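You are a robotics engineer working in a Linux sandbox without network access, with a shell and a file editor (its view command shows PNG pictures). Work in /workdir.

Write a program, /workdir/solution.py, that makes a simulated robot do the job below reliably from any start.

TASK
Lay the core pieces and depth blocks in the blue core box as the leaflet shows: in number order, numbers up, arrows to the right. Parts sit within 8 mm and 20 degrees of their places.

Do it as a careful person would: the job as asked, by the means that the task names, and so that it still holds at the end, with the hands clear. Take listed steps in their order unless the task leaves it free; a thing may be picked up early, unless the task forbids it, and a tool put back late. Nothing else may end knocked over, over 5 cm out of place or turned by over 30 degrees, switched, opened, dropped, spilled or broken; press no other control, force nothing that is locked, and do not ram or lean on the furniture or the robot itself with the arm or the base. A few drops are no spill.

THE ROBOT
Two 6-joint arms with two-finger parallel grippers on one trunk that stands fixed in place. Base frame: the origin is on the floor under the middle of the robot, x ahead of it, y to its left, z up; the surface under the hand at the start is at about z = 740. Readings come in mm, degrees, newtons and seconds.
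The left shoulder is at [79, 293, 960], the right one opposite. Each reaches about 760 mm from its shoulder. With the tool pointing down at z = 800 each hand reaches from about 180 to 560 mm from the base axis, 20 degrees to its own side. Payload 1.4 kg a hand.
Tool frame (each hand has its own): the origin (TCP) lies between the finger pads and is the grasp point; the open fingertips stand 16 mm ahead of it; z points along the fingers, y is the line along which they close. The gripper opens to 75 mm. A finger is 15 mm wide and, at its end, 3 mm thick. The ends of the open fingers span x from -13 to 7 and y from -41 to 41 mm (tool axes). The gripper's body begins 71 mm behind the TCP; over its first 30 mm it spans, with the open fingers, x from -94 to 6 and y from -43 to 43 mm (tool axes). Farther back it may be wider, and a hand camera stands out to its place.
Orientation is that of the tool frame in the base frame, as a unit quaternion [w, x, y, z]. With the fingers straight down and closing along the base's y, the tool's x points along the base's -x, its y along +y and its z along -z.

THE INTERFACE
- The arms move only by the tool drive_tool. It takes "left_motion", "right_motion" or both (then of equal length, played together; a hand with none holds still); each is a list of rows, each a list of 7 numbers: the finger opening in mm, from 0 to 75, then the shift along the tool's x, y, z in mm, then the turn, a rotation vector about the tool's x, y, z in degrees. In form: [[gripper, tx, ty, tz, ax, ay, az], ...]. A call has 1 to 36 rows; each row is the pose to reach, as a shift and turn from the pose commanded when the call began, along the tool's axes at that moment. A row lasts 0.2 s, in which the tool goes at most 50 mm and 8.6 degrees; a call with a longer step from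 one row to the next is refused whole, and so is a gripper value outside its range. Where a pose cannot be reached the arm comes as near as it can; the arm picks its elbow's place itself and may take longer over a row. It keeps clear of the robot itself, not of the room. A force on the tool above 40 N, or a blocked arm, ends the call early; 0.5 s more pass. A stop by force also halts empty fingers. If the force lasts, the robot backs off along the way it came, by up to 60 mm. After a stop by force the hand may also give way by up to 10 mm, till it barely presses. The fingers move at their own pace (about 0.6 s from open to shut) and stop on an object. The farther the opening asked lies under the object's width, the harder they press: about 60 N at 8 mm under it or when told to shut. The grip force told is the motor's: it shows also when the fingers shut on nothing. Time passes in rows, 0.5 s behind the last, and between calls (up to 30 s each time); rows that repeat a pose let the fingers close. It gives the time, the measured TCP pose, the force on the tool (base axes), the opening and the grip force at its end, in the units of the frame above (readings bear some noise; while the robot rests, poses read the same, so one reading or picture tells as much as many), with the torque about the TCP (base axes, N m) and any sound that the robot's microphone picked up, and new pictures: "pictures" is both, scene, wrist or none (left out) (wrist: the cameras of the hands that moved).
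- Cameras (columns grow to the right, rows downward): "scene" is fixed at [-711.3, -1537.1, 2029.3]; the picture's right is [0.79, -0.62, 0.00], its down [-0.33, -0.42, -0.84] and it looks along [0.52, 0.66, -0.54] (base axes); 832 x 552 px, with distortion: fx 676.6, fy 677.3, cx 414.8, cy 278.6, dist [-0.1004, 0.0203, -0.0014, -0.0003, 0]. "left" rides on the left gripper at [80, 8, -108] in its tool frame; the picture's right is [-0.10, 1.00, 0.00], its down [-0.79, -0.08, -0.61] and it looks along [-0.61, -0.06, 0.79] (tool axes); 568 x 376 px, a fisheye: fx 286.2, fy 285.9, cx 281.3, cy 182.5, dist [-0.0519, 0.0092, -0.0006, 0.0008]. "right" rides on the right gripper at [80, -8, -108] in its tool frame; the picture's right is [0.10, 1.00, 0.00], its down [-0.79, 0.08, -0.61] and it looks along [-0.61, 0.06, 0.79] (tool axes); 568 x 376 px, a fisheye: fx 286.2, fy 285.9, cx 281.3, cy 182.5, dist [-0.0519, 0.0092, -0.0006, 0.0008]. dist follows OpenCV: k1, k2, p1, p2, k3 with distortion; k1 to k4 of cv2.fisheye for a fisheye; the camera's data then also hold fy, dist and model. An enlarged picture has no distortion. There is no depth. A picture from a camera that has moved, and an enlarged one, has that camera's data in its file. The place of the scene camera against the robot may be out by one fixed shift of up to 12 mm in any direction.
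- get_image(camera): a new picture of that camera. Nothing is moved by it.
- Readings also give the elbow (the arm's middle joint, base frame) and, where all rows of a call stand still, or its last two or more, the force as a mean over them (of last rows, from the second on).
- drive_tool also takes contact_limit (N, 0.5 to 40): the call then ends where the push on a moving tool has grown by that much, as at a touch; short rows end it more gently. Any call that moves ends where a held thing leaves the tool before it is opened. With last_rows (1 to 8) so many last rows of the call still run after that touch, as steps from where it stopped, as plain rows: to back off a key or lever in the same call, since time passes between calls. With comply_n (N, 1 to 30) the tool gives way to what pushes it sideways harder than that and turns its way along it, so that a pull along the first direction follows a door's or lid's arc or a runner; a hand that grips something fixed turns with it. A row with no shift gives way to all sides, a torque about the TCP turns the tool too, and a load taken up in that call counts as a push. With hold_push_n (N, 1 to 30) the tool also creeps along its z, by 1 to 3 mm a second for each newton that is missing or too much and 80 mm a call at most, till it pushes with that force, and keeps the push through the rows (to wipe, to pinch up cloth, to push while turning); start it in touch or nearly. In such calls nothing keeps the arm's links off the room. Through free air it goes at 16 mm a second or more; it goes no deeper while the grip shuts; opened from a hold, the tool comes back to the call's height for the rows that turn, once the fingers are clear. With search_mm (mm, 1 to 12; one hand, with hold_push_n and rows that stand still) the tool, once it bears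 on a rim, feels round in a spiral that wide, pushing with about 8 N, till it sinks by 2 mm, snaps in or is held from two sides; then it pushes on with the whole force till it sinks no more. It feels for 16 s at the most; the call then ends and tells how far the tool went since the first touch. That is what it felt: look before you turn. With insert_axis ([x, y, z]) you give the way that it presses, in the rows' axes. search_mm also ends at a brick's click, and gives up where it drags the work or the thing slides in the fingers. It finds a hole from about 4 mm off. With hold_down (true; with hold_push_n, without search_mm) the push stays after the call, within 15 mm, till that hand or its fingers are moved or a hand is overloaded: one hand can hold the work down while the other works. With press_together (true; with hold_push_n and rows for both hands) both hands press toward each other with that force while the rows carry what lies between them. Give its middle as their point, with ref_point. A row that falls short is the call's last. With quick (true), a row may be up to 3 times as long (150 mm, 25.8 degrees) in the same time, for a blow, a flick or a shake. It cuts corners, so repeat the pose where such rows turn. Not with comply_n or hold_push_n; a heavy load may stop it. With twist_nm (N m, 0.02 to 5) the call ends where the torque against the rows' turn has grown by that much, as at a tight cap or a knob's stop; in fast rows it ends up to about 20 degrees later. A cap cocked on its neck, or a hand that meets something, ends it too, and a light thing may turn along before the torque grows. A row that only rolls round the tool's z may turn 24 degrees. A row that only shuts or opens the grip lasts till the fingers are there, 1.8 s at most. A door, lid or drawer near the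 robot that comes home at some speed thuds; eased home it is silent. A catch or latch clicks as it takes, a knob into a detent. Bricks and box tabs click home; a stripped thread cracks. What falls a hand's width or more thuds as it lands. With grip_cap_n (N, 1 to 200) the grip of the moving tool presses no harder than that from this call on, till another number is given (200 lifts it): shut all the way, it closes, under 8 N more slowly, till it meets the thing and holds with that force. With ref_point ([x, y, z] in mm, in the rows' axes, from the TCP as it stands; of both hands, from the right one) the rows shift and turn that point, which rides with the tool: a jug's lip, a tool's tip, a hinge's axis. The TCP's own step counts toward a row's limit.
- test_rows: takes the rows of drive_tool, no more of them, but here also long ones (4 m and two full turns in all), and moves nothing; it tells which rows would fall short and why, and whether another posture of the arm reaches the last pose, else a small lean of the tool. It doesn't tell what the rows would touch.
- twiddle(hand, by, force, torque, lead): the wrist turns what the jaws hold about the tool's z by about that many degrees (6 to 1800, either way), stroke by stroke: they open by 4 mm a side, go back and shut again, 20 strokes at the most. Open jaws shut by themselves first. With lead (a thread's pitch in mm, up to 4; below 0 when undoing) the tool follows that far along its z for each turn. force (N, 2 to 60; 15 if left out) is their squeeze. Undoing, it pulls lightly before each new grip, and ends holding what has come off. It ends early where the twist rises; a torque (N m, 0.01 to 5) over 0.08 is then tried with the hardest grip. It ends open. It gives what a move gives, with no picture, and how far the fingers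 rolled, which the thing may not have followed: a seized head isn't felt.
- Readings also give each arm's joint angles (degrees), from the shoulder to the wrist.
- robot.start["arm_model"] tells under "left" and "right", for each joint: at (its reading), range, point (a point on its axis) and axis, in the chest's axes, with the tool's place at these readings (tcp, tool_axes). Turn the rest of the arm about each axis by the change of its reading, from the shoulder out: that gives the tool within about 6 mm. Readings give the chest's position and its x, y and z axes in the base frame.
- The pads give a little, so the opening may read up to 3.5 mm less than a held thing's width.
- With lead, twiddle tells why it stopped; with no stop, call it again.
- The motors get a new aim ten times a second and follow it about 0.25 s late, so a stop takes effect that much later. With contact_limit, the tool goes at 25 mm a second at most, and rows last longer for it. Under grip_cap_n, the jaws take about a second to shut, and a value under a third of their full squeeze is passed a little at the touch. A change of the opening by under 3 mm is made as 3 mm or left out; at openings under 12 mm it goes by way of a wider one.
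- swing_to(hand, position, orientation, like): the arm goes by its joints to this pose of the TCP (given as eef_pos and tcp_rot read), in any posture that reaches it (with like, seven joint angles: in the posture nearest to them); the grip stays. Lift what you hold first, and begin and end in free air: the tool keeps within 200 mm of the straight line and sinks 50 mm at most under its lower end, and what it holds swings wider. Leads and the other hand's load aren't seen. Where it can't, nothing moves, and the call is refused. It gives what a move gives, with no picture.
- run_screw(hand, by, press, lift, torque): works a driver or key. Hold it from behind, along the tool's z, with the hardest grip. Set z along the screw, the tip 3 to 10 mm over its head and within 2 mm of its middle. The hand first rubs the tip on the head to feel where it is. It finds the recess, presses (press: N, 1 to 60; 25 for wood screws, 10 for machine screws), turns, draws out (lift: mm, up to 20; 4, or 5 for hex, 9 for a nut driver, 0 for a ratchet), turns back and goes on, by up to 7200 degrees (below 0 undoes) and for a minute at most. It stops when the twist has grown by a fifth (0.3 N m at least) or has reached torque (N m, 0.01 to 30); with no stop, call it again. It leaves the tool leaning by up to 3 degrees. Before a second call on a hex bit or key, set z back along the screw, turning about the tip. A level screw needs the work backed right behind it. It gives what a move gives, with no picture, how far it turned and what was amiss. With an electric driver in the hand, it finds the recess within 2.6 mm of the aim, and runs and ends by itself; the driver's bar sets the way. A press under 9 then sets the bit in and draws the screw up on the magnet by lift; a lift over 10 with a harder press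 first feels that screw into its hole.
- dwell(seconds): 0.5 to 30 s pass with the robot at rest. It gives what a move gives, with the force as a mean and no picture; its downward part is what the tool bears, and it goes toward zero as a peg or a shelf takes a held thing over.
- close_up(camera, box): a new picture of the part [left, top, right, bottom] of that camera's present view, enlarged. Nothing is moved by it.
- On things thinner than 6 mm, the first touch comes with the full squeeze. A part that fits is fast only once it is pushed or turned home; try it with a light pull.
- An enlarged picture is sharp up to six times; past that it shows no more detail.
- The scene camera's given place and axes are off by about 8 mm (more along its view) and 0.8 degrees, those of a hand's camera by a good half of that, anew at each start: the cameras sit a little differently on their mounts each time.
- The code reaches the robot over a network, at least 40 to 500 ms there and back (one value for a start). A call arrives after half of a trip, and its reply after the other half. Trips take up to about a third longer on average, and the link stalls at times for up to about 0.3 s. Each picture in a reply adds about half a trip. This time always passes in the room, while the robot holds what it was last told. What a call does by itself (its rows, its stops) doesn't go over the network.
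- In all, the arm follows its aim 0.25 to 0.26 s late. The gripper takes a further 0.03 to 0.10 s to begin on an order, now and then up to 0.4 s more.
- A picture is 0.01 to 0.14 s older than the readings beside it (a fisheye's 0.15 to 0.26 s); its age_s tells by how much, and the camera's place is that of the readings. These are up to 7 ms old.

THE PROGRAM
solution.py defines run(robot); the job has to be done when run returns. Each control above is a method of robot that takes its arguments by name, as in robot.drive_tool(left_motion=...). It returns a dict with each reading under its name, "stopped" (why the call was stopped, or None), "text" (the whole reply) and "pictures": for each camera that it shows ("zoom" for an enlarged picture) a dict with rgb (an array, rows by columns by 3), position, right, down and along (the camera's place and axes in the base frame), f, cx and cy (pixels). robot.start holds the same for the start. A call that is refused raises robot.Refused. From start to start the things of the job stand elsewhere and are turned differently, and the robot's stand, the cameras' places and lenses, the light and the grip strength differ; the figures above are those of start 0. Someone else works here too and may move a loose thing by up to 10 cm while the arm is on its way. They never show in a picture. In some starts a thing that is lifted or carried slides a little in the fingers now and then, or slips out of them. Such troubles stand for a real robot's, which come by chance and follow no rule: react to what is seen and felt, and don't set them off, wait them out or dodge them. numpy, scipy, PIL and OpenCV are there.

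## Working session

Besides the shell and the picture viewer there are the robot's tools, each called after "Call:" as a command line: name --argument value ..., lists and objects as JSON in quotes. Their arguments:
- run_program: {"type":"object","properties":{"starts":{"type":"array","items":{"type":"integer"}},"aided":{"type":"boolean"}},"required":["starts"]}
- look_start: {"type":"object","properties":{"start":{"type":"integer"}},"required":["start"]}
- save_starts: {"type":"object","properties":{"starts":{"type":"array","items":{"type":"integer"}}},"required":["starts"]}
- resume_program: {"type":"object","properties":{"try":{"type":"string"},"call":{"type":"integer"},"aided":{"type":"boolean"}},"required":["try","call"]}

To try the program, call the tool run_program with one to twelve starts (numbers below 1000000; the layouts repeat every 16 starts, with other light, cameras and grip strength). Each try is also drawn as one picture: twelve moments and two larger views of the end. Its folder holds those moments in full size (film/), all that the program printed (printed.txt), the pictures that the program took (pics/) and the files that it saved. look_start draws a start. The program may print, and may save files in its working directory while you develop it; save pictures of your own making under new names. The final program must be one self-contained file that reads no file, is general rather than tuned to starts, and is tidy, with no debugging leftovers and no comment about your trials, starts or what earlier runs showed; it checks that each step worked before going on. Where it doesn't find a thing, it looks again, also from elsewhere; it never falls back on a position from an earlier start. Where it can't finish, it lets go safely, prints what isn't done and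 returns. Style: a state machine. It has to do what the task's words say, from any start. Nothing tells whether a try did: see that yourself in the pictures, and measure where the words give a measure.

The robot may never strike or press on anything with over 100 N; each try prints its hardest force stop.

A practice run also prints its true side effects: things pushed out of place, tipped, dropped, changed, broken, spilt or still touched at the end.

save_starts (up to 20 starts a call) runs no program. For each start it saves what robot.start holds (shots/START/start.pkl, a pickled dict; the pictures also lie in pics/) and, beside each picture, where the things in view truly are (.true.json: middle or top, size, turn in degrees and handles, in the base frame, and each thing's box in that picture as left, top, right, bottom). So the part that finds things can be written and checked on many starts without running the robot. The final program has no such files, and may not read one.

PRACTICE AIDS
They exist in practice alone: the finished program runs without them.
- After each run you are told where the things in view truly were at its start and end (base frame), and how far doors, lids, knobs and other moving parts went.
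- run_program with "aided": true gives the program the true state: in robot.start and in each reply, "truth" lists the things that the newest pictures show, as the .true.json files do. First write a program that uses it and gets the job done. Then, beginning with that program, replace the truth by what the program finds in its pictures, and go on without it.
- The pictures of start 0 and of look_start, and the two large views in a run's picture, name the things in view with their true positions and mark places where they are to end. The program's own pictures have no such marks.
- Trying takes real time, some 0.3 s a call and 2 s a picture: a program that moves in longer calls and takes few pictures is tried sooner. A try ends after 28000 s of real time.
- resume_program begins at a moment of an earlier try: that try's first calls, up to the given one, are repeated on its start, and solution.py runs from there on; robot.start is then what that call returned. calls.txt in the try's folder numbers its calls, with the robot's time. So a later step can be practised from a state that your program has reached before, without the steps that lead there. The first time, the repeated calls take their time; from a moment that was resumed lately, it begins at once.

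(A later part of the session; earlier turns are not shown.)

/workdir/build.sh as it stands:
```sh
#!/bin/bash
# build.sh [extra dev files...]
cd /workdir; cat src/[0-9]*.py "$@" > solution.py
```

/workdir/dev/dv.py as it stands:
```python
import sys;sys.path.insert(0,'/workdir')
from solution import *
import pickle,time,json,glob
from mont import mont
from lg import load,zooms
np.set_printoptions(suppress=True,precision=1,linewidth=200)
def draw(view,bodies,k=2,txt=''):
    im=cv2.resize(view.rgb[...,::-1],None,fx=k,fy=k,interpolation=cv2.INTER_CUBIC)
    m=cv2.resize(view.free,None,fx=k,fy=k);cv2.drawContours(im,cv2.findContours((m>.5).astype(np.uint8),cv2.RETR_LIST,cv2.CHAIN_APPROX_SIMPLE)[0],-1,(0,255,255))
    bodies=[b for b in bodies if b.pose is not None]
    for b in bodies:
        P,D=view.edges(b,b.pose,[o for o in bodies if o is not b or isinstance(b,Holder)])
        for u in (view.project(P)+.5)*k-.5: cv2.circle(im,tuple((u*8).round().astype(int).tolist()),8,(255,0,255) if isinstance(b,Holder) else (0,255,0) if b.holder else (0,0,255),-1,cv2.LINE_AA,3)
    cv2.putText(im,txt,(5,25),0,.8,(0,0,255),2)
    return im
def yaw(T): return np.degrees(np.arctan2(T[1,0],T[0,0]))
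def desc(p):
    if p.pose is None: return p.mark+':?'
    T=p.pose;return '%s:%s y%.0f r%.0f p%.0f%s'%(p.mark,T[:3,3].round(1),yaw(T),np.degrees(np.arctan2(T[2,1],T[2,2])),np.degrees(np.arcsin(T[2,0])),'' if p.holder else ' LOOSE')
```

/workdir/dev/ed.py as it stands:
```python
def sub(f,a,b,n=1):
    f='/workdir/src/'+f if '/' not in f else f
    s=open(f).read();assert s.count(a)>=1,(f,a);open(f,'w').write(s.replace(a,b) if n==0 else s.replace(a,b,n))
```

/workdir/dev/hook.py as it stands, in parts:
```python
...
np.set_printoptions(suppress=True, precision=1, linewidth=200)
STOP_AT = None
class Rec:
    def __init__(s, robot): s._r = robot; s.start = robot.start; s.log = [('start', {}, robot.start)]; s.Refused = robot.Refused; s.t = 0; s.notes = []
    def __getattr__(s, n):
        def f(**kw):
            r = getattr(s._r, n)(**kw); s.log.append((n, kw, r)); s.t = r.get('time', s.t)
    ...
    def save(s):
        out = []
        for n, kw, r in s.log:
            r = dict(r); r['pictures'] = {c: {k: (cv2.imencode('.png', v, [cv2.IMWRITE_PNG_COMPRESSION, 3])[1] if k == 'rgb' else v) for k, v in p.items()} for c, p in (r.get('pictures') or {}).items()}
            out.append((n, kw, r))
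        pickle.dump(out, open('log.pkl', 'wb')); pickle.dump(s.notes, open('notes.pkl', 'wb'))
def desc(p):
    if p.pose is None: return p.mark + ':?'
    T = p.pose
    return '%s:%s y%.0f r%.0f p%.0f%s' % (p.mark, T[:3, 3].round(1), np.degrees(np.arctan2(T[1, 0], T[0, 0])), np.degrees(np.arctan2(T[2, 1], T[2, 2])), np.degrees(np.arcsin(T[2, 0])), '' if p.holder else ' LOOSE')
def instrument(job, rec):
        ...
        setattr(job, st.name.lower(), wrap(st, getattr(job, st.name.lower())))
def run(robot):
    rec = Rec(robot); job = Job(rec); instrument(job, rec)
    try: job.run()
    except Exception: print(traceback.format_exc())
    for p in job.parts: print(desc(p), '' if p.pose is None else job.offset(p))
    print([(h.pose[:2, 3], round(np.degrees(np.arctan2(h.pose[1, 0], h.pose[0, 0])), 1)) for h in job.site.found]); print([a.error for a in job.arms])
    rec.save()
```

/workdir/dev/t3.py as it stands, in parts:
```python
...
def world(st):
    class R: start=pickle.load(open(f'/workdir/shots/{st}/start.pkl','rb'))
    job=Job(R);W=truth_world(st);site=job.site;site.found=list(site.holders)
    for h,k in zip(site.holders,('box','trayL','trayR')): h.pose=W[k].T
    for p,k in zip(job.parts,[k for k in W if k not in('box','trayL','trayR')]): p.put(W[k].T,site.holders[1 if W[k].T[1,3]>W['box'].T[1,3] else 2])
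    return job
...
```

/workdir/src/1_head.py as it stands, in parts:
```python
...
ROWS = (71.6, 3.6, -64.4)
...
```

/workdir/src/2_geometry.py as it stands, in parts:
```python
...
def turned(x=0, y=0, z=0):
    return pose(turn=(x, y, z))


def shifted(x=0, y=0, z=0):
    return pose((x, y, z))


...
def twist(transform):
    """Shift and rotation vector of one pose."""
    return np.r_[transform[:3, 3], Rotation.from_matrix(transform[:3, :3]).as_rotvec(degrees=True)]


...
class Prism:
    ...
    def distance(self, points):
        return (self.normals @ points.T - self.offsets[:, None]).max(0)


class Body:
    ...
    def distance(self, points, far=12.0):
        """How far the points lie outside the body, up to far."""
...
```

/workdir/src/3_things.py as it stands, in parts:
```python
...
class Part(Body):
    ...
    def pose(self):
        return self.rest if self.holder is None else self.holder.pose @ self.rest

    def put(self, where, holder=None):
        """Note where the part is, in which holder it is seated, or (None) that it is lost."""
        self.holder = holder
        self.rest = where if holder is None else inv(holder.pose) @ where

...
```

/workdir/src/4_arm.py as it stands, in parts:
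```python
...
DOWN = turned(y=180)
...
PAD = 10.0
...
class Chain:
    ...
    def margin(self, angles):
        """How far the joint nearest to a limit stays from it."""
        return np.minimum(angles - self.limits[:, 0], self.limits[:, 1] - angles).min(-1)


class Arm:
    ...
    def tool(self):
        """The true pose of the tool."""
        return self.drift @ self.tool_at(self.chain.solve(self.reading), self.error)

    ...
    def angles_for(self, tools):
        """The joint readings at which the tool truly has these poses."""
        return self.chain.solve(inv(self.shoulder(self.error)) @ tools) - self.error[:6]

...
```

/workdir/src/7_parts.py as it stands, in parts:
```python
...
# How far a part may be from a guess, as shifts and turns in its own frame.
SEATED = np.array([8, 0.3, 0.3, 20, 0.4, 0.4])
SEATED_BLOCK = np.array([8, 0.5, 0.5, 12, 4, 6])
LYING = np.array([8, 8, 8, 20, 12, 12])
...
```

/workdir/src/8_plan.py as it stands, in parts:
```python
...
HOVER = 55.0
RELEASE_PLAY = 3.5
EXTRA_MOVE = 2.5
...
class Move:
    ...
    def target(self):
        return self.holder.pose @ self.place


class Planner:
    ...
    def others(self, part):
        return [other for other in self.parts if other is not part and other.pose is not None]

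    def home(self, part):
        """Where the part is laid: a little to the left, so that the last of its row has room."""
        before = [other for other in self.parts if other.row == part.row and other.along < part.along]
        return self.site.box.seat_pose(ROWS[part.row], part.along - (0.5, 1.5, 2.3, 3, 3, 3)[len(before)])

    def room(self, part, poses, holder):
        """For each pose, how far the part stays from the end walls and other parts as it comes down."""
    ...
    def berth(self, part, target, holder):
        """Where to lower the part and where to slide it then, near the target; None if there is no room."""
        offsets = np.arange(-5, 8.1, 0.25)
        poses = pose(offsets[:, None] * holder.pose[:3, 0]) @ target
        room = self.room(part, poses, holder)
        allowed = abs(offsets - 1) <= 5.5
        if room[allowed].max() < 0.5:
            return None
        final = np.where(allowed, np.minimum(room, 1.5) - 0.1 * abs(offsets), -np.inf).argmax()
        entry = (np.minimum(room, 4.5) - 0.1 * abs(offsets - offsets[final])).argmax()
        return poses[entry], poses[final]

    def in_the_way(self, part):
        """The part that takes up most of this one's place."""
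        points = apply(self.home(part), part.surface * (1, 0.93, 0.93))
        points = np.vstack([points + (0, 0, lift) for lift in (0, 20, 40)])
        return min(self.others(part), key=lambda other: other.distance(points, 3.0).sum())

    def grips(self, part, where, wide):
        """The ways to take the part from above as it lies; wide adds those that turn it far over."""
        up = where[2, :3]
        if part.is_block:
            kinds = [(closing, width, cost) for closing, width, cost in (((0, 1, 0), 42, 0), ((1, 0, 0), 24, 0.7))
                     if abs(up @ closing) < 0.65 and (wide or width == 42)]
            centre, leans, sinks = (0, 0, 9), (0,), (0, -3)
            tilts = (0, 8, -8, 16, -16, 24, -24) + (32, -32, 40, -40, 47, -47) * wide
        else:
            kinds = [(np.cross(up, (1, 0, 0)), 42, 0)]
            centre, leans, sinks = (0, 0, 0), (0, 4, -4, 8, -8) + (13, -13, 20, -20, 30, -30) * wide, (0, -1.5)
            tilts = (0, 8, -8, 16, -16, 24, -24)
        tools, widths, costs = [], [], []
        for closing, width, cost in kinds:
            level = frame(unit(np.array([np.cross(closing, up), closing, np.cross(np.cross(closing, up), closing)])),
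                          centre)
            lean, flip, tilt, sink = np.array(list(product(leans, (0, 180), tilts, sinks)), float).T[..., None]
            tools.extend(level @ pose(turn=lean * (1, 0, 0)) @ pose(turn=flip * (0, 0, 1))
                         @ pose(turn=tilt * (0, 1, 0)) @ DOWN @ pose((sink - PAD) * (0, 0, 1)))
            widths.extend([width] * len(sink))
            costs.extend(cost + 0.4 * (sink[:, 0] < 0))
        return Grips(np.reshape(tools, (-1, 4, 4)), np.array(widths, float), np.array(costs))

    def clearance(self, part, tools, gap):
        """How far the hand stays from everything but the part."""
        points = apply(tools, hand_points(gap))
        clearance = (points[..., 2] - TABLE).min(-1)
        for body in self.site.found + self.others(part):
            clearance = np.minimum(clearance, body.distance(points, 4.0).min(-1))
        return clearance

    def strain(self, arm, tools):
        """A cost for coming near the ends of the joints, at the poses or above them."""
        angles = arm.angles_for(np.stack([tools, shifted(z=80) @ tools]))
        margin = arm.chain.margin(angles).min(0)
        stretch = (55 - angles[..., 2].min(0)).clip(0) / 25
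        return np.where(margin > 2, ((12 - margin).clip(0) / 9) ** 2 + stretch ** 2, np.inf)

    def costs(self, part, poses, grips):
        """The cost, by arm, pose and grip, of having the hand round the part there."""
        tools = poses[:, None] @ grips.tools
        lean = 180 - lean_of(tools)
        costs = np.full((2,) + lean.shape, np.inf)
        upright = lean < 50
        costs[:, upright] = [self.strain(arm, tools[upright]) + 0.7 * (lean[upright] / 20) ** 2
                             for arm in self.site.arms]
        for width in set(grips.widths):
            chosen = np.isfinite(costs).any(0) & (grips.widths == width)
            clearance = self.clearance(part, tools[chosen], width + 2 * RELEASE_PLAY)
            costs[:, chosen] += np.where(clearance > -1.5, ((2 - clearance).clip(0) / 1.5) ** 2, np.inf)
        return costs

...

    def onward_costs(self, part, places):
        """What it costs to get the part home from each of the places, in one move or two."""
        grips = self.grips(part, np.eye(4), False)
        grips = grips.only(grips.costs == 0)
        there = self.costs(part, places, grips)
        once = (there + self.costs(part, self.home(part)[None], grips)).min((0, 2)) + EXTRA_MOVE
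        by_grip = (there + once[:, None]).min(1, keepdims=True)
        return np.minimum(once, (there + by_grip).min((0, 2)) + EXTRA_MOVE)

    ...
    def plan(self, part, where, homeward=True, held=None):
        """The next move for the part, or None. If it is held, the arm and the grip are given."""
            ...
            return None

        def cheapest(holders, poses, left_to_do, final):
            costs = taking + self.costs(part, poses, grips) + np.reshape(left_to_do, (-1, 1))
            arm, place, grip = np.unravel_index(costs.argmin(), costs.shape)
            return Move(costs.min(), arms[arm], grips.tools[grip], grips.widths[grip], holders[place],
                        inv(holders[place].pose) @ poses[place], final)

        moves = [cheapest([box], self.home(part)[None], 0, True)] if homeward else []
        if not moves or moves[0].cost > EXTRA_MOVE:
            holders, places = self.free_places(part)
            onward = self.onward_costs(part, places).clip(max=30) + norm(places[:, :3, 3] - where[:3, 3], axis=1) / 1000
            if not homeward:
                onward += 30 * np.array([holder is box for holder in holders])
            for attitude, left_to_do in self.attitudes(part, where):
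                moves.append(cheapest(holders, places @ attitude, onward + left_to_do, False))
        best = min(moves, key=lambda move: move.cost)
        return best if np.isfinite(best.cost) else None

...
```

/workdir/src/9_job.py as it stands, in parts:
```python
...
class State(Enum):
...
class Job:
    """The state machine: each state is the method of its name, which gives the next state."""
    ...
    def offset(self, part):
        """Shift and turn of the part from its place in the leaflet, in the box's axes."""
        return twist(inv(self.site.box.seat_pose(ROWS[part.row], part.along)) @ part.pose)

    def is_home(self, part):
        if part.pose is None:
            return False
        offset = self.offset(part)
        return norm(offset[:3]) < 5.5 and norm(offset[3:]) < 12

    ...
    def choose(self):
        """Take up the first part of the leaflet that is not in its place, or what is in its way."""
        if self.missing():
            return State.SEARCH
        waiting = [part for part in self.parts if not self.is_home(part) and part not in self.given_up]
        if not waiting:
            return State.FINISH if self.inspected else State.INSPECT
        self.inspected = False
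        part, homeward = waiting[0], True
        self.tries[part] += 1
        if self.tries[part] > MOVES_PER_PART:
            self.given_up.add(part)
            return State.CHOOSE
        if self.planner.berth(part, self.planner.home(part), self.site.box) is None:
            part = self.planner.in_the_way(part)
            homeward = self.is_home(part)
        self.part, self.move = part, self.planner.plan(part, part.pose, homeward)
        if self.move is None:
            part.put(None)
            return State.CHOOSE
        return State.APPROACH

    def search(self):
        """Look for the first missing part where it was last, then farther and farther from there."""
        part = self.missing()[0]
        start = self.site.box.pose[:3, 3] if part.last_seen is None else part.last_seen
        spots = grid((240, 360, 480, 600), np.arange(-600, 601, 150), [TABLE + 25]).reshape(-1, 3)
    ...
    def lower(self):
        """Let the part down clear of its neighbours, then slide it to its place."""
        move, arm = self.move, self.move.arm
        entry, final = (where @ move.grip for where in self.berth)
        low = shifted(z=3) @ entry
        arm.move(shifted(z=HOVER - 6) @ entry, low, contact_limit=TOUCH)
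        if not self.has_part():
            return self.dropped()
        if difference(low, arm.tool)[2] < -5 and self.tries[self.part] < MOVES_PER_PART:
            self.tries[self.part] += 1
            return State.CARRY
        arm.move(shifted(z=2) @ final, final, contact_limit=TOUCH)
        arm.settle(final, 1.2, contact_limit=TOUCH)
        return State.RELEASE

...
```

View /tmp/m.png

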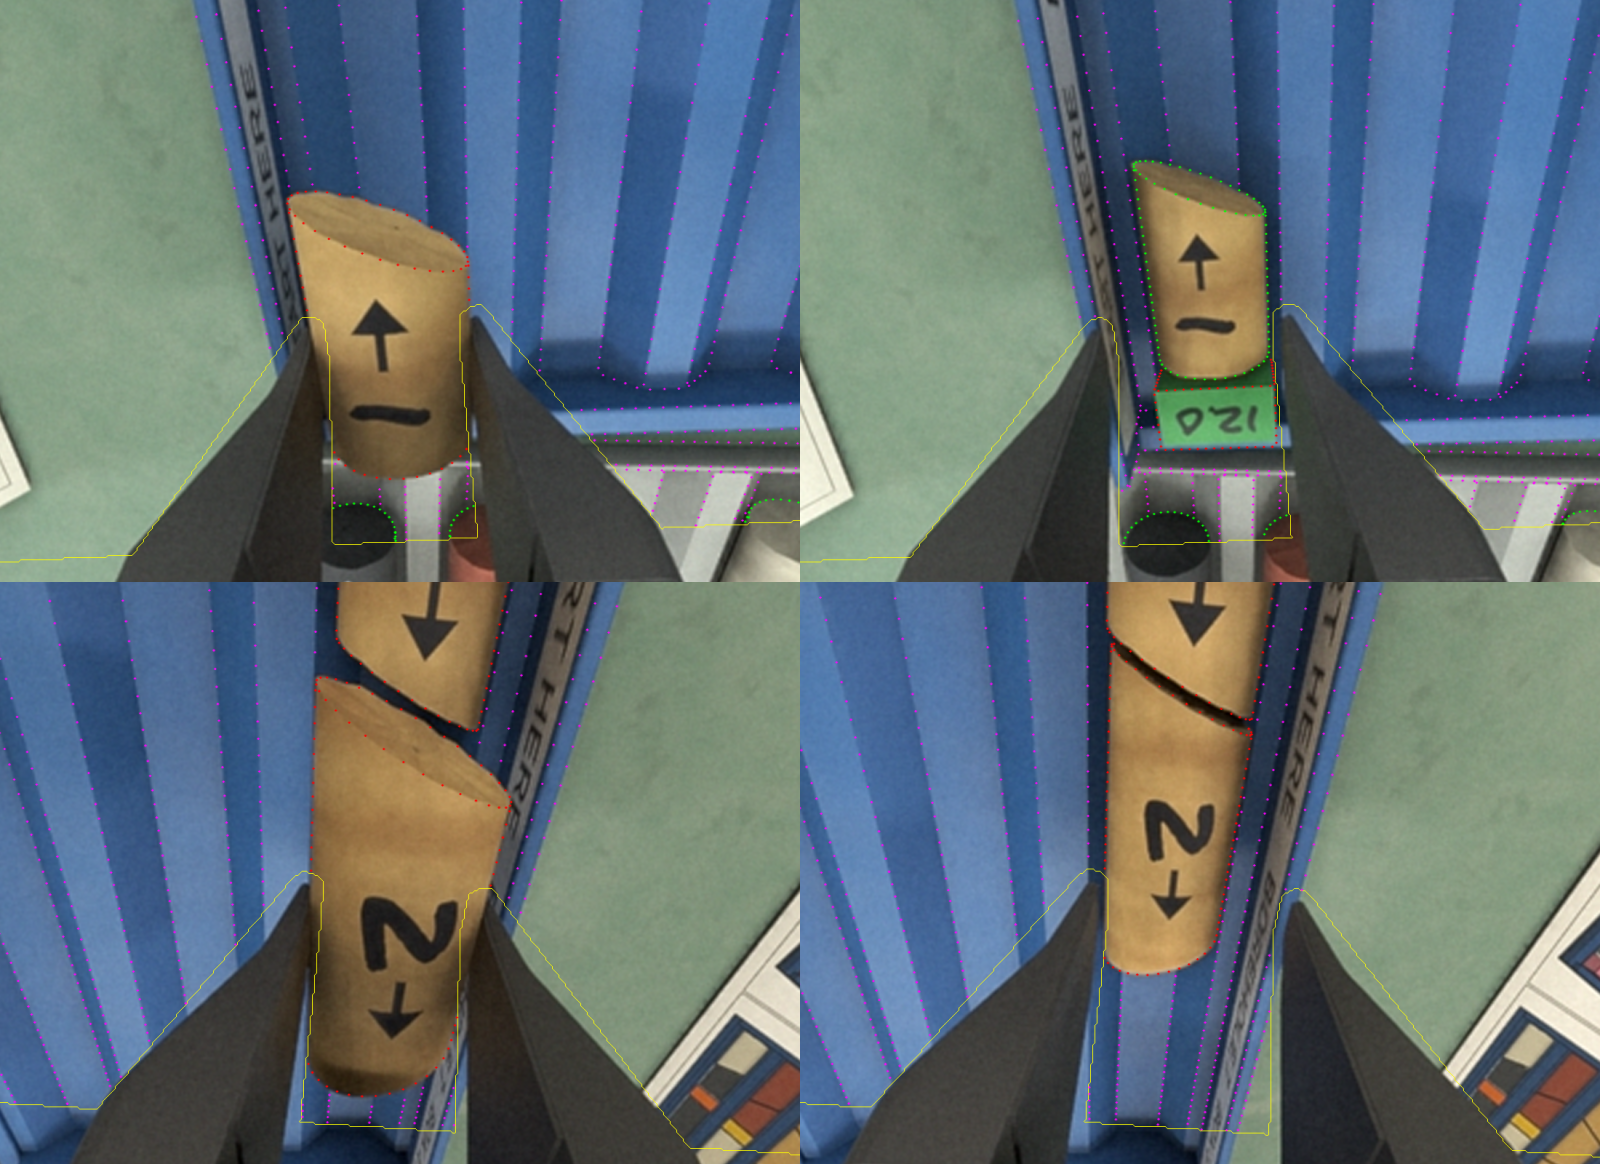

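View /workdir/runs/010_start0/film.png

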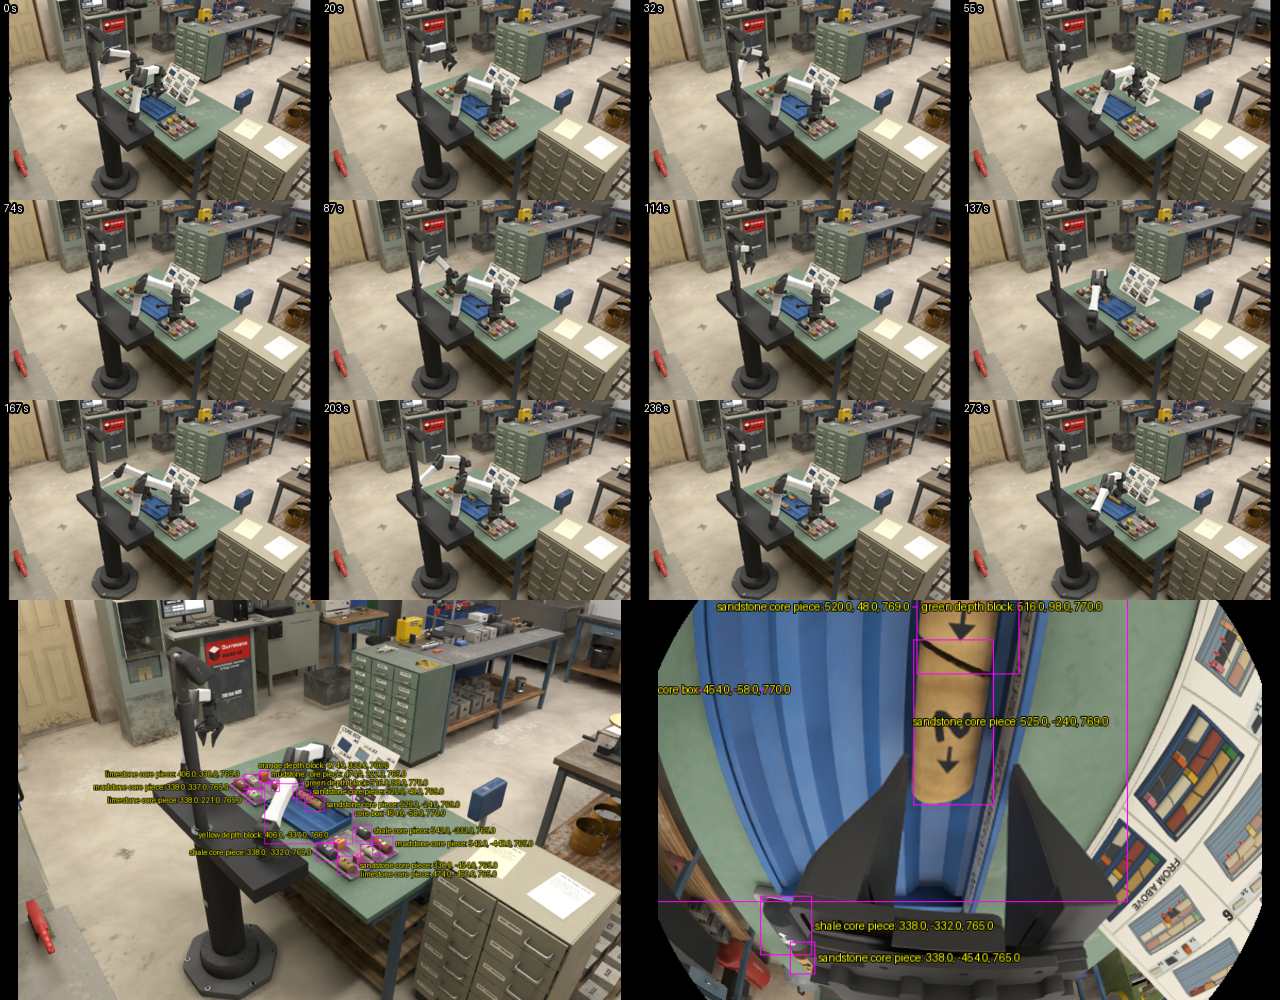

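```bash
cd /workdir; ls -la runs/010_start0/film | head -30; head -40 runs/010_start0/calls.txt | cut -c1-150
```

```text
total 4032
drwxr-xr-x 2 agent agent   4096 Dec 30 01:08 .
drwxr-xr-x 4 agent agent   4096 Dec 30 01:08 ..
-rw-r--r-- 1 agent agent 357243 Jan  1  1970 00_0s.png
-rw-r--r-- 1 agent agent 339165 Jan  1  1970 01_20s.png
-rw-r--r-- 1 agent agent 339223 Jan  1  1970 02_32s.png
-rw-r--r-- 1 agent agent 338786 Jan  1  1970 03_55s.png
-rw-r--r-- 1 agent agent 338113 Jan  1  1970 04_74s.png
-rw-r--r-- 1 agent agent 339333 Jan  1  1970 05_87s.png
-rw-r--r-- 1 agent agent 338111 Jan  1  1970 06_114s.png
-rw-r--r-- 1 agent agent 340060 Jan  1  1970 07_137s.png
-rw-r--r-- 1 agent agent 339469 Jan  1  1970 08_167s.png
-rw-r--r-- 1 agent agent 339158 Jan  1  1970 09_203s.png
-rw-r--r-- 1 agent agent 338419 Jan  1  1970 10_236s.png
-rw-r--r-- 1 agent agent 356210 Jan  1  1970 11_273s.png
1 5.0 s drive_tool
2 8.4 s drive_tool
3 8.7 s close_up
4 12.7 s drive_tool
5 13.1 s close_up
6 13.6 s close_up
7 20.0 s drive_tool
8 20.4 s close_up
9 26.6 s drive_tool
10 26.9 s close_up
11 31.9 s drive_tool
12 32.2 s close_up
13 39.0 s drive_tool
14 45.9 s drive_tool
15 46.2 s close_up
16 49.4 s drive_tool
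17 49.7 s close_up
18 50.3 s close_up
19 54.9 s drive_tool
20 55.2 s close_up
21 61.9 s drive_tool
22 62.2 s close_up
23 66.9 s drive_tool
24 67.2 s close_up
25 74.2 s drive_tool
26 82.0 s drive_tool
27 82.3 s close_up
28 86.1 s drive_tool
29 87.3 s drive_tool
30 88.9 s drive_tool
31 95.2 s drive_tool
32 95.5 s close_up
33 99.1 s drive_tool
34 100.5 s drive_tool
35 102.2 s drive_tool
36 104.2 s drive_tool
37 104.5 s close_up
38 113.5 s drive_tool
39 116.0 s drive_tool
40 123.2 s drive_tool
```

```bash
cd /workdir/dev; cat > t5.py <<'E'
from t3 import *
for st in range(16):
    j=world(st);b=j.site.box.pose;print(st,b[:2,3],round(yaw(b)),[h.pose[:2,3] for h in j.site.holders[1:]])
j=world(6);P=j.planner;a=j.arms[1];p=j.parts[3];print(a.chain.limits.T, a.chain.wrist, a.chain.tool[:3,3],norm(a.chain.upper),norm(a.chain.fore))
for q in j.parts[:3]: q.put(P.home(q),j.site.box)
for flip in (0,180):
  for lean in (0,8,12,16,20,25):
    s=''
    for tilt in (0,10,20,30):
        T=P.home(p)@turned(lean)@turned(y=tilt)@turned(z=flip)@DOWN@shifted(z=-PAD)
        q=a.angles_for(T);s+='| %s m%3.0f c%4.1f '%(q[[1,2,3,5]].round().astype(int),a.chain.margin(q),P.clearance(p,T[None],49)[0])
    print(flip,lean,s)
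E
python t5.py
```

```text
0 [453. -58.] -87 [array([440., 275.]), array([ 440., -395.])]
1 [391. -50.] -91 [array([340., 275.]), array([ 340., -395.])]
2 [466.  94.] -86 [array([440., 425.]), array([ 440., -245.])]
3 [381.  51.] -89 [array([340., 375.]), array([ 340., -295.])]
4 [371. -12.] -92 [array([340., 325.]), array([ 340., -345.])]
5 [438.  -7.] -83 [array([390., 325.]), array([ 390., -345.])]
6 [506.  36.] -89 [array([490., 375.]), array([ 490., -295.])]
7 [481.  -3.] -89 [array([440., 325.]), array([ 440., -345.])]
8 [469. -64.] -92 [array([440., 275.]), array([ 440., -395.])]
9 [348. -63.] -88 [array([340., 275.]), array([ 340., -395.])]
10 [376.  97.] -87 [array([340., 425.]), array([ 340., -245.])]
11 [357.  43.] -90 [array([340., 375.]), array([ 340., -295.])]
12 [393. -62.] -89 [array([390., 275.]), array([ 390., -395.])]
13 [362.   4.] -90 [array([340., 325.]), array([ 340., -345.])]
14 [418. -14.] -87 [array([390., 325.]), array([ 390., -345.])]
15 [453. -59.] -88 [array([440., 275.]), array([ 440., -395.])]
[[-148.   -88.    25.7  -88.     2.  -118. ]
 [ 173.   118.   175.    88.   178.   118. ]] [ 328.7 -423.5 1125.8] [ 284.3 -424.7  959.6] 264.04505297391955 252.3479740358539
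0 0 | [ 85  14  82 114] m-12 c-1.2 | [ 86  14  78 112] m-12 c-1.4 | [ 87  14  73 110] m-12 c-1.4 | [ 85  23  64 109] m -3 c-1.4 
0 8 | [ 85  14  75 115] m-12 c-1.8 | [ 77  32  61 112] m  6 c-2.3 | [ 72  45  49 110] m  8 c-2.7 | [ 71  52  41 109] m  9 c-3.0 
0 12 | [ 77  30  63 116] m  2 c-2.6 | [ 69  47  49 113] m  5 c-3.1 | [ 67  56  40 110] m  8 c-3.5 | [ 67  60  32 109] m  9 c-3.7 
0 16 | [ 69  46  51 116] m  2 c-3.3 | [ 65  57  40 113] m  5 c-3.7 | [ 64  64  31 110] m  8 c-4.0 | [ 64  67  25 109] m  9 c-4.3 
0 20 | [ 64  57  42 116] m  2 c-3.8 | [ 61  66  32 113] m  5 c-4.2 | [ 61  71  24 110] m  8 c-4.5 | [ 62  73  17 108] m 10 c-4.7 
0 25 | [ 60  67  31 116] m  2 c-4.3 | [ 58  74  22 112] m  6 c-4.3 | [ 58  78  14 110] m  8 c-4.8 | [ 60  79   8 108] m 10 c-5.5 
180 0 | [ 85  14  82 -58] m-12 c-1.2 | [ 84  14  78 -60] m-12 c-1.4 | [ 84  14  73 -62] m-12 c-1.4 | [ 85  14  69 -63] m-12 c-1.4 
180 8 | [ 85  14  75 -57] m-12 c-1.8 | [ 84  14  71 -60] m-12 c-2.4 | [ 84  14  66 -62] m-12 c-2.9 | [ 74  35  51 -63] m  9 c-3.3 
180 12 | [ 85  14  72 -57] m-12 c-2.6 | [ 84  14  67 -59] m-12 c-3.2 | [ 76  31  54 -62] m  5 c-3.6 | [ 68  49  40 -63] m 23 c-4.0 
180 16 | [ 85  14  68 -57] m-12 c-3.3 | [ 85  14  63 -59] m-12 c-3.8 | [ 69  47  42 -62] m 21 c-4.2 | [ 64  59  31 -63] m 33 c-4.5 
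180 20 | [ 86  14  65 -56] m-12 c-3.8 | [ 72  41  46 -60] m 15 c-4.3 | [ 64  57  33 -62] m 31 c-4.6 | [ 60  67  23 -64] m 41 c-4.5 
180 25 | [ 78  31  51 -57] m  6 c-4.3 | [ 66  54  34 -60] m 29 c-4.3 | [ 60  67  22 -62] m 41 c-4.6 | [ 57  75  13 -64] m 49 c-4.9 
```

```bash
cd /workdir/dev; python - <<'E'
from ed import sub
f='7_parts.py'
sub(f,'SEATED = np.array([8, 0.3, 0.3, 20, 0.4, 0.4])','SEATED = np.array([8, 2, 0.6, 20, 0.6, 1.5])')
sub(f,'SEATED_BLOCK = np.array([8, 0.5, 0.5, 12, 4, 6])','SEATED_BLOCK = np.array([8, 2, 1, 12, 4, 6])')
f='8_plan.py'
sub(f,'RELEASE_PLAY = 3.5','RELEASE_PLAY = 3.0')
sub(f,'(0.5, 1.5, 2.3, 3, 3, 3)','(1.5, 2.5, 3, 3, 3, 2)')
sub(f,'np.minimum(room, 1.5) - 0.1 * abs(offsets)','np.minimum(room, 0.7) - 0.1 * abs(offsets)')
sub(f,'if room[allowed].max() < 0.5:','if room[allowed].max() < 0.3:')
sub(f,'(0, 4, -4, 8, -8) + (13, -13, 20, -20, 30, -30) * wide, (0, -1.5)','(0, 4, -4, 8, -8, 12, -12) + (20, -20, 30, -30) * wide, (0, -1.5)')
sub(f,'''        for body in self.site.found + self.others(part):
            clearance = np.minimum(clearance, body.distance(points, 4.0).min(-1))
''','''        for body in self.site.found + self.others(part):
            clearance = np.minimum(clearance, body.distance(points, 5.0).min(-1) - 2 * isinstance(body, Part))
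''')
sub(f,'np.where(clearance > -1.5, ((2 - clearance).clip(0) / 1.5) ** 2, np.inf)','np.where(clearance > -3.5, ((1.5 - clearance).clip(0) / 2) ** 2, np.inf)')
sub(f,'''    def onward_costs(self, part, places):
        """What it costs to get the part home from each of the places, in one move or two."""''','''    def onward_costs(self, part, places, penalties):
        """What it costs to get the part home from each of the places, in one move or two."""''')
sub(f,'''.min((0, 2)) + EXTRA_MOVE
        by_grip''','''.min((0, 2)) + EXTRA_MOVE + penalties
        by_grip''')
sub(f,'''        moves = [cheapest([box], self.home(part)[None], 0, True)] if homeward else []
''','''        rolls = np.array([0] if part.is_block else [0, 4, -4, 8, -8], float)
        homes = self.home(part) @ pose(turn=np.outer(rolls, (1, 0, 0)))
        moves = [cheapest([box] * len(homes), homes, (rolls / 4) ** 2, True)] if homeward else []
''')
sub(f,'''            onward = self.onward_costs(part, places).clip(max=30) + norm(places[:, :3, 3] - where[:3, 3], axis=1) / 1000
            if not homeward:
                onward += 30 * np.array([holder is box for holder in holders])
''','''            penalties = np.array([30 * (holder is box and not homeward) for holder in holders])
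            onward = self.onward_costs(part, places, penalties).clip(max=60)
            onward += norm(places[:, :3, 3] - where[:3, 3], axis=1) / 1000
''')
sub(f,'''    def strain(self''','''    def headroom(self, part, tool, width):
        """How far above that pose the fingers had better open, so as not to bear on the holder."""
        lifts = np.arange(0, 4.1, 0.5)
        clearance = self.clearance(part, pose(np.outer(lifts, (0, 0, 1))) @ tool, width + 2 * RELEASE_PLAY)
        return lifts[(np.minimum(clearance, 0.5) - 0.3 * lifts).argmax()]

    def strain(self''')
f='9_job.py'
sub(f,'''        entry, final = (where @ move.grip for where in self.berth)
        low = shifted(z=3) @ entry''','''        lift = shifted(z=self.planner.headroom(self.part, self.berth[1] @ move.grip, move.width))
        entry, final = (lift @ where @ move.grip for where in self.berth)
        low = shifted(z=3) @ entry''')
sub(f,'''        if self.planner.berth(part, self.planner.home(part), self.site.box) is None:
            part = self.planner.in_the_way(part)
            homeward = self.is_home(part)
''','''        if self.planner.berth(part, self.planner.home(part), self.site.box) is None:
            part = self.planner.in_the_way(part)
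            homeward = self.is_home(part)
        elif part.row == len(ROWS) - 1:
            # The last free channel is about to be filled: what needs it as a resting place goes first.
            for later in waiting[1:]:
                move = self.planner.plan(later, later.pose)
                if move is not None and (later.holder is self.site.box or not move.final):
                    move = self.planner.plan(later, later.pose, False)
                    if move is not None and move.cost < 30:
                        self.part, self.move = later, move
                        return State.APPROACH
''')
E
cd ..; ./build.sh; cat > dev/t3b.py <<'E'
from t3 import *
for st in map(int,sys.argv[1:]):
    job=world(st);t=time.time();out=[]
    while job.choose() is State.APPROACH and len(out)<40:
        m=job.move;p=job.part;U=m.target@m.grip
        out.append('%s:%s%.1f%s'%(p.mark,m.arm.side[0],m.cost,('r%.0f'%job_r if abs(job_r:=twist(inv(job.planner.home(p))@m.target)[3])>1 else '') if m.final else '>'+'BLR'[job.site.holders.index(m.holder)]));p.put(m.target,m.holder)
    print(st,'%.0fs'%(time.time()-t),len(out),sum(map(job.is_home,job.parts)),' '.join(out),flush=True)
E
cd dev; (python t3b.py 0 1 2 3 4 5 6 7 > /tmp/a & python t3b.py 8 9 10 11 12 13 14 15 > /tmp/b; wait; cat /tmp/a /tmp/b)
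```

```text
0 23s 22 16 12.0:l0.4 1:r5.4>B 1:l2.4 2:l5.4>B 2:r1.9 3:r0.5 4:l4.0>B 4:r0.5 5:r2.7 6:l0.8 12.4:r0.2 7:l2.8>B 7:r0.0 8:r0.0 12:l5.3>B 12:r2.8>R 9:l0.0 10:r0.0 12.7:l0.2 11:r0.0 12:r0.0 12.9:r0.0
1 9s 18 16 12.0:l0.0 1:r3.9>B 1:l0.5 2:l1.5 3:r1.1 4:l3.9>B 4:r0.5 5:r1.3 6:l0.0 12.4:r0.0 7:l1.6 8:r0.0 9:l0.0 10:r0.0 12.7:l0.0 11:r0.0 12:l1.9 12.9:r0.0
2 21s 23 16 12.0:l0.0 1:r3.9>B 1:l0.5 2:l1.2 3:r6.4>B 3:l3.1r4 4:l10.0>B 4:r4.7r4 5:r2.9>B 5:l0.0 6:l0.0 12.4:r3.0>B 12.4:l0.2 7:l1.2 8:r0.6 10:r5.3>B 10:l2.9>L 9:l0.0 10:l0.0 12.7:l0.1 11:r0.7 12:l0.3 12.9:r0.0
3 9s 19 16 12.0:l0.0 1:r3.8>B 1:l0.5 2:l0.5 3:r1.1 4:l4.5>B 4:r0.5 5:r2.8>B 5:l0.0 6:l0.0 12.4:r0.4 7:l0.2 8:r0.0 9:l0.0 10:r0.4 12.7:l0.0 11:r0.0 12:l0.0 12.9:r0.0
4 8s 18 16 12.0:l0.0 1:r3.9>B 1:l0.5 2:l0.5 3:r0.6 4:l4.0>B 4:r0.5 5:r1.6 6:l0.0 12.4:r0.0 7:l0.3 8:r0.0 9:l0.0 10:r0.0 12.7:l0.0 11:r0.0 12:l0.4 12.9:r0.0
5 30s 19 16 12.0:l0.0 1:r3.9>B 1:l0.5 2:l2.5 3:r0.5 4:l4.0>B 4:r0.5 5:r2.9>B 5:l0.0 6:l0.0 12.4:r0.3 7:l2.0 8:r0.0 9:l0.0 10:r0.1 12.7:l0.0 11:r0.0 12:l2.5 12.9:r0.0
6 24s 24 16 12.0:l2.2 1:r7.5>B 1:l2.7r4 2:l8.3r8 3:r7.5r4 4:l12.1>B 4:r4.3 5:r5.7>B 5:l0.3 6:l0.4 12.4:r4.5>B 12.4:l1.6 7:l5.9r4 8:r0.1 10:r8.7>B 10:l3.2>L 12:l8.2>B 12:r3.2>R 9:l0.0 10:l0.0 12.7:l0.0 11:r0.4 12:r0.0 12.9:r0.0
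7 21s 20 16 12.0:l0.3 1:r4.6>B 1:l0.7 2:l2.6 3:r1.7 4:l4.7>B 4:r0.6 5:r3.3>B 5:l0.3 6:l0.5 12.4:r2.1 7:l3.4>B 7:r0.5 8:r0.0 9:l0.0 10:r1.3 12.7:l0.0 11:r0.0 12:l2.8 12.9:r0.0
8 22s 22 16 12.0:l1.0 1:r7.0>B 1:l1.5 2:l6.7r4 3:r0.6 4:l4.1>B 4:r0.6 5:r3.7>B 5:l0.7 6:l1.7 12.4:r0.3 7:l2.9>B 7:r0.0 8:r0.0 12:l5.3>B 12:r2.8>R 9:l0.0 10:r0.0 12.7:l0.4 11:r0.0 12:r0.0 12.9:r0.0
9 7s 17 16 12.0:l0.0 1:r1.1 2:l0.9 3:r0.8 4:l3.9>B 4:r0.5 5:r0.2 6:l0.0 12.4:r0.0 7:l1.3 8:r0.0 9:l0.0 10:r0.0 12.7:l0.0 11:r0.0 12:l1.6 12.9:r0.0
10 12s 19 16 12.0:l0.0 1:r3.8>B 1:l0.5 2:l0.5 3:r2.8 4:l5.4>L 4:l1.4 5:r2.8>B 5:l0.0 6:l0.0 12.4:r1.2 7:l1.3 8:r0.0 9:l0.0 10:r1.5 12.7:l0.5 11:r0.3 12:l0.0 12.9:r0.0
11 10s 19 16 12.0:l0.0 1:r3.8>B 1:l0.5 2:l0.5 3:r0.5 4:l4.5>B 4:r0.5 5:r2.8>B 5:l0.0 6:l0.0 12.4:r0.2 7:l0.2 8:r0.0 9:l0.0 10:r0.3 12.7:l0.0 11:r0.0 12:l0.0 12.9:r0.0
12 33s 17 16 12.0:l0.0 1:r3.1 2:l2.7 3:r0.6 4:l3.9>B 4:r0.5 5:r0.6 6:l0.0 12.4:r0.0 7:l2.5 8:r0.0 9:l0.0 10:r0.0 12.7:l0.0 11:r0.0 12:l2.5 12.9:r0.0
13 8s 18 16 12.0:l0.0 1:r3.9>B 1:l0.5 2:l0.5 3:r0.6 4:l3.9>B 4:r0.5 5:r1.9 6:l0.0 12.4:r0.0 7:l0.1 8:r0.0 9:l0.0 10:r0.0 12.7:l0.0 11:r0.0 12:l0.3 12.9:r0.0
14 9s 18 16 12.0:l0.0 1:r3.9>B 1:l0.5 2:l1.3 3:r0.8 4:l4.0>B 4:r0.5 5:r2.7 6:l0.0 12.4:r0.2 7:l1.5 8:r0.0 9:l0.0 10:r0.0 12.7:l0.0 11:r0.0 12:l1.5 12.9:r0.0
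15 22s 22 16 12.0:l0.3 1:r5.3>B 1:l2.2 2:l5.5>B 2:r2.0 3:r0.5 4:l4.0>B 4:r0.5 5:r2.7 6:l0.9 12.4:r0.2 7:l2.8>B 7:r0.0 8:r0.0 12:l5.3>B 12:r2.8>R 9:l0.0 10:r0.0 12.7:l0.2 11:r0.0 12:r0.0 12.9:r0.0
```

```bash
cd /workdir/dev; python - <<'E'
s=open('hook.py').read()
s=s.replace("STOP_AT = None\n","STOP_AT = None\nHACK = None\n_print = print; _trace = []\ndef print(*a): _trace.append(' '.join(map(str, a)).replace('np.float64', ''))\n")
a=s.index("def run(robot):")
s=s[:a]+'''def run(robot):
    rec = Rec(robot); job = Job(rec)
    if HACK: HACK(job)
    instrument(job, rec)
    try: job.run()
    except Exception: print(traceback.format_exc()); _print(traceback.format_exc()[-900:])
    for p in job.parts: print(desc(p), '' if p.pose is None else job.offset(p))
    print([(h.pose[:2, 3], round(np.degrees(np.arctan2(h.pose[1, 0], h.pose[0, 0])), 1)) for h in job.site.found]); print([a.error for a in job.arms])
    open('trace.txt', 'w').write('\\n'.join(_trace) + '\\n')
    o = np.array([job.offset(p) if p.pose is not None else np.full(6, 99.) for p in job.parts])
    _print('home', sum(map(job.is_home, job.parts)), 'along', o[:, 0].round(0).astype(int).tolist(), 'max', abs(o).max(0), 'moves', sum('>APPROACH' in l for l in _trace), 'failed looks', sum('FAILED' in l for l in _trace), 'stops', sum('STOPPED' in l for l in _trace), 'searches', sum('SEARCH>' in l for l in _trace), [l for l in _trace if l[:1].isalpha()][:6])
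    rec.save()
'''
open('hook.py','w').write(s)
E
cd ..; ./build.sh dev/hook.py
```

```text
(no output)
```

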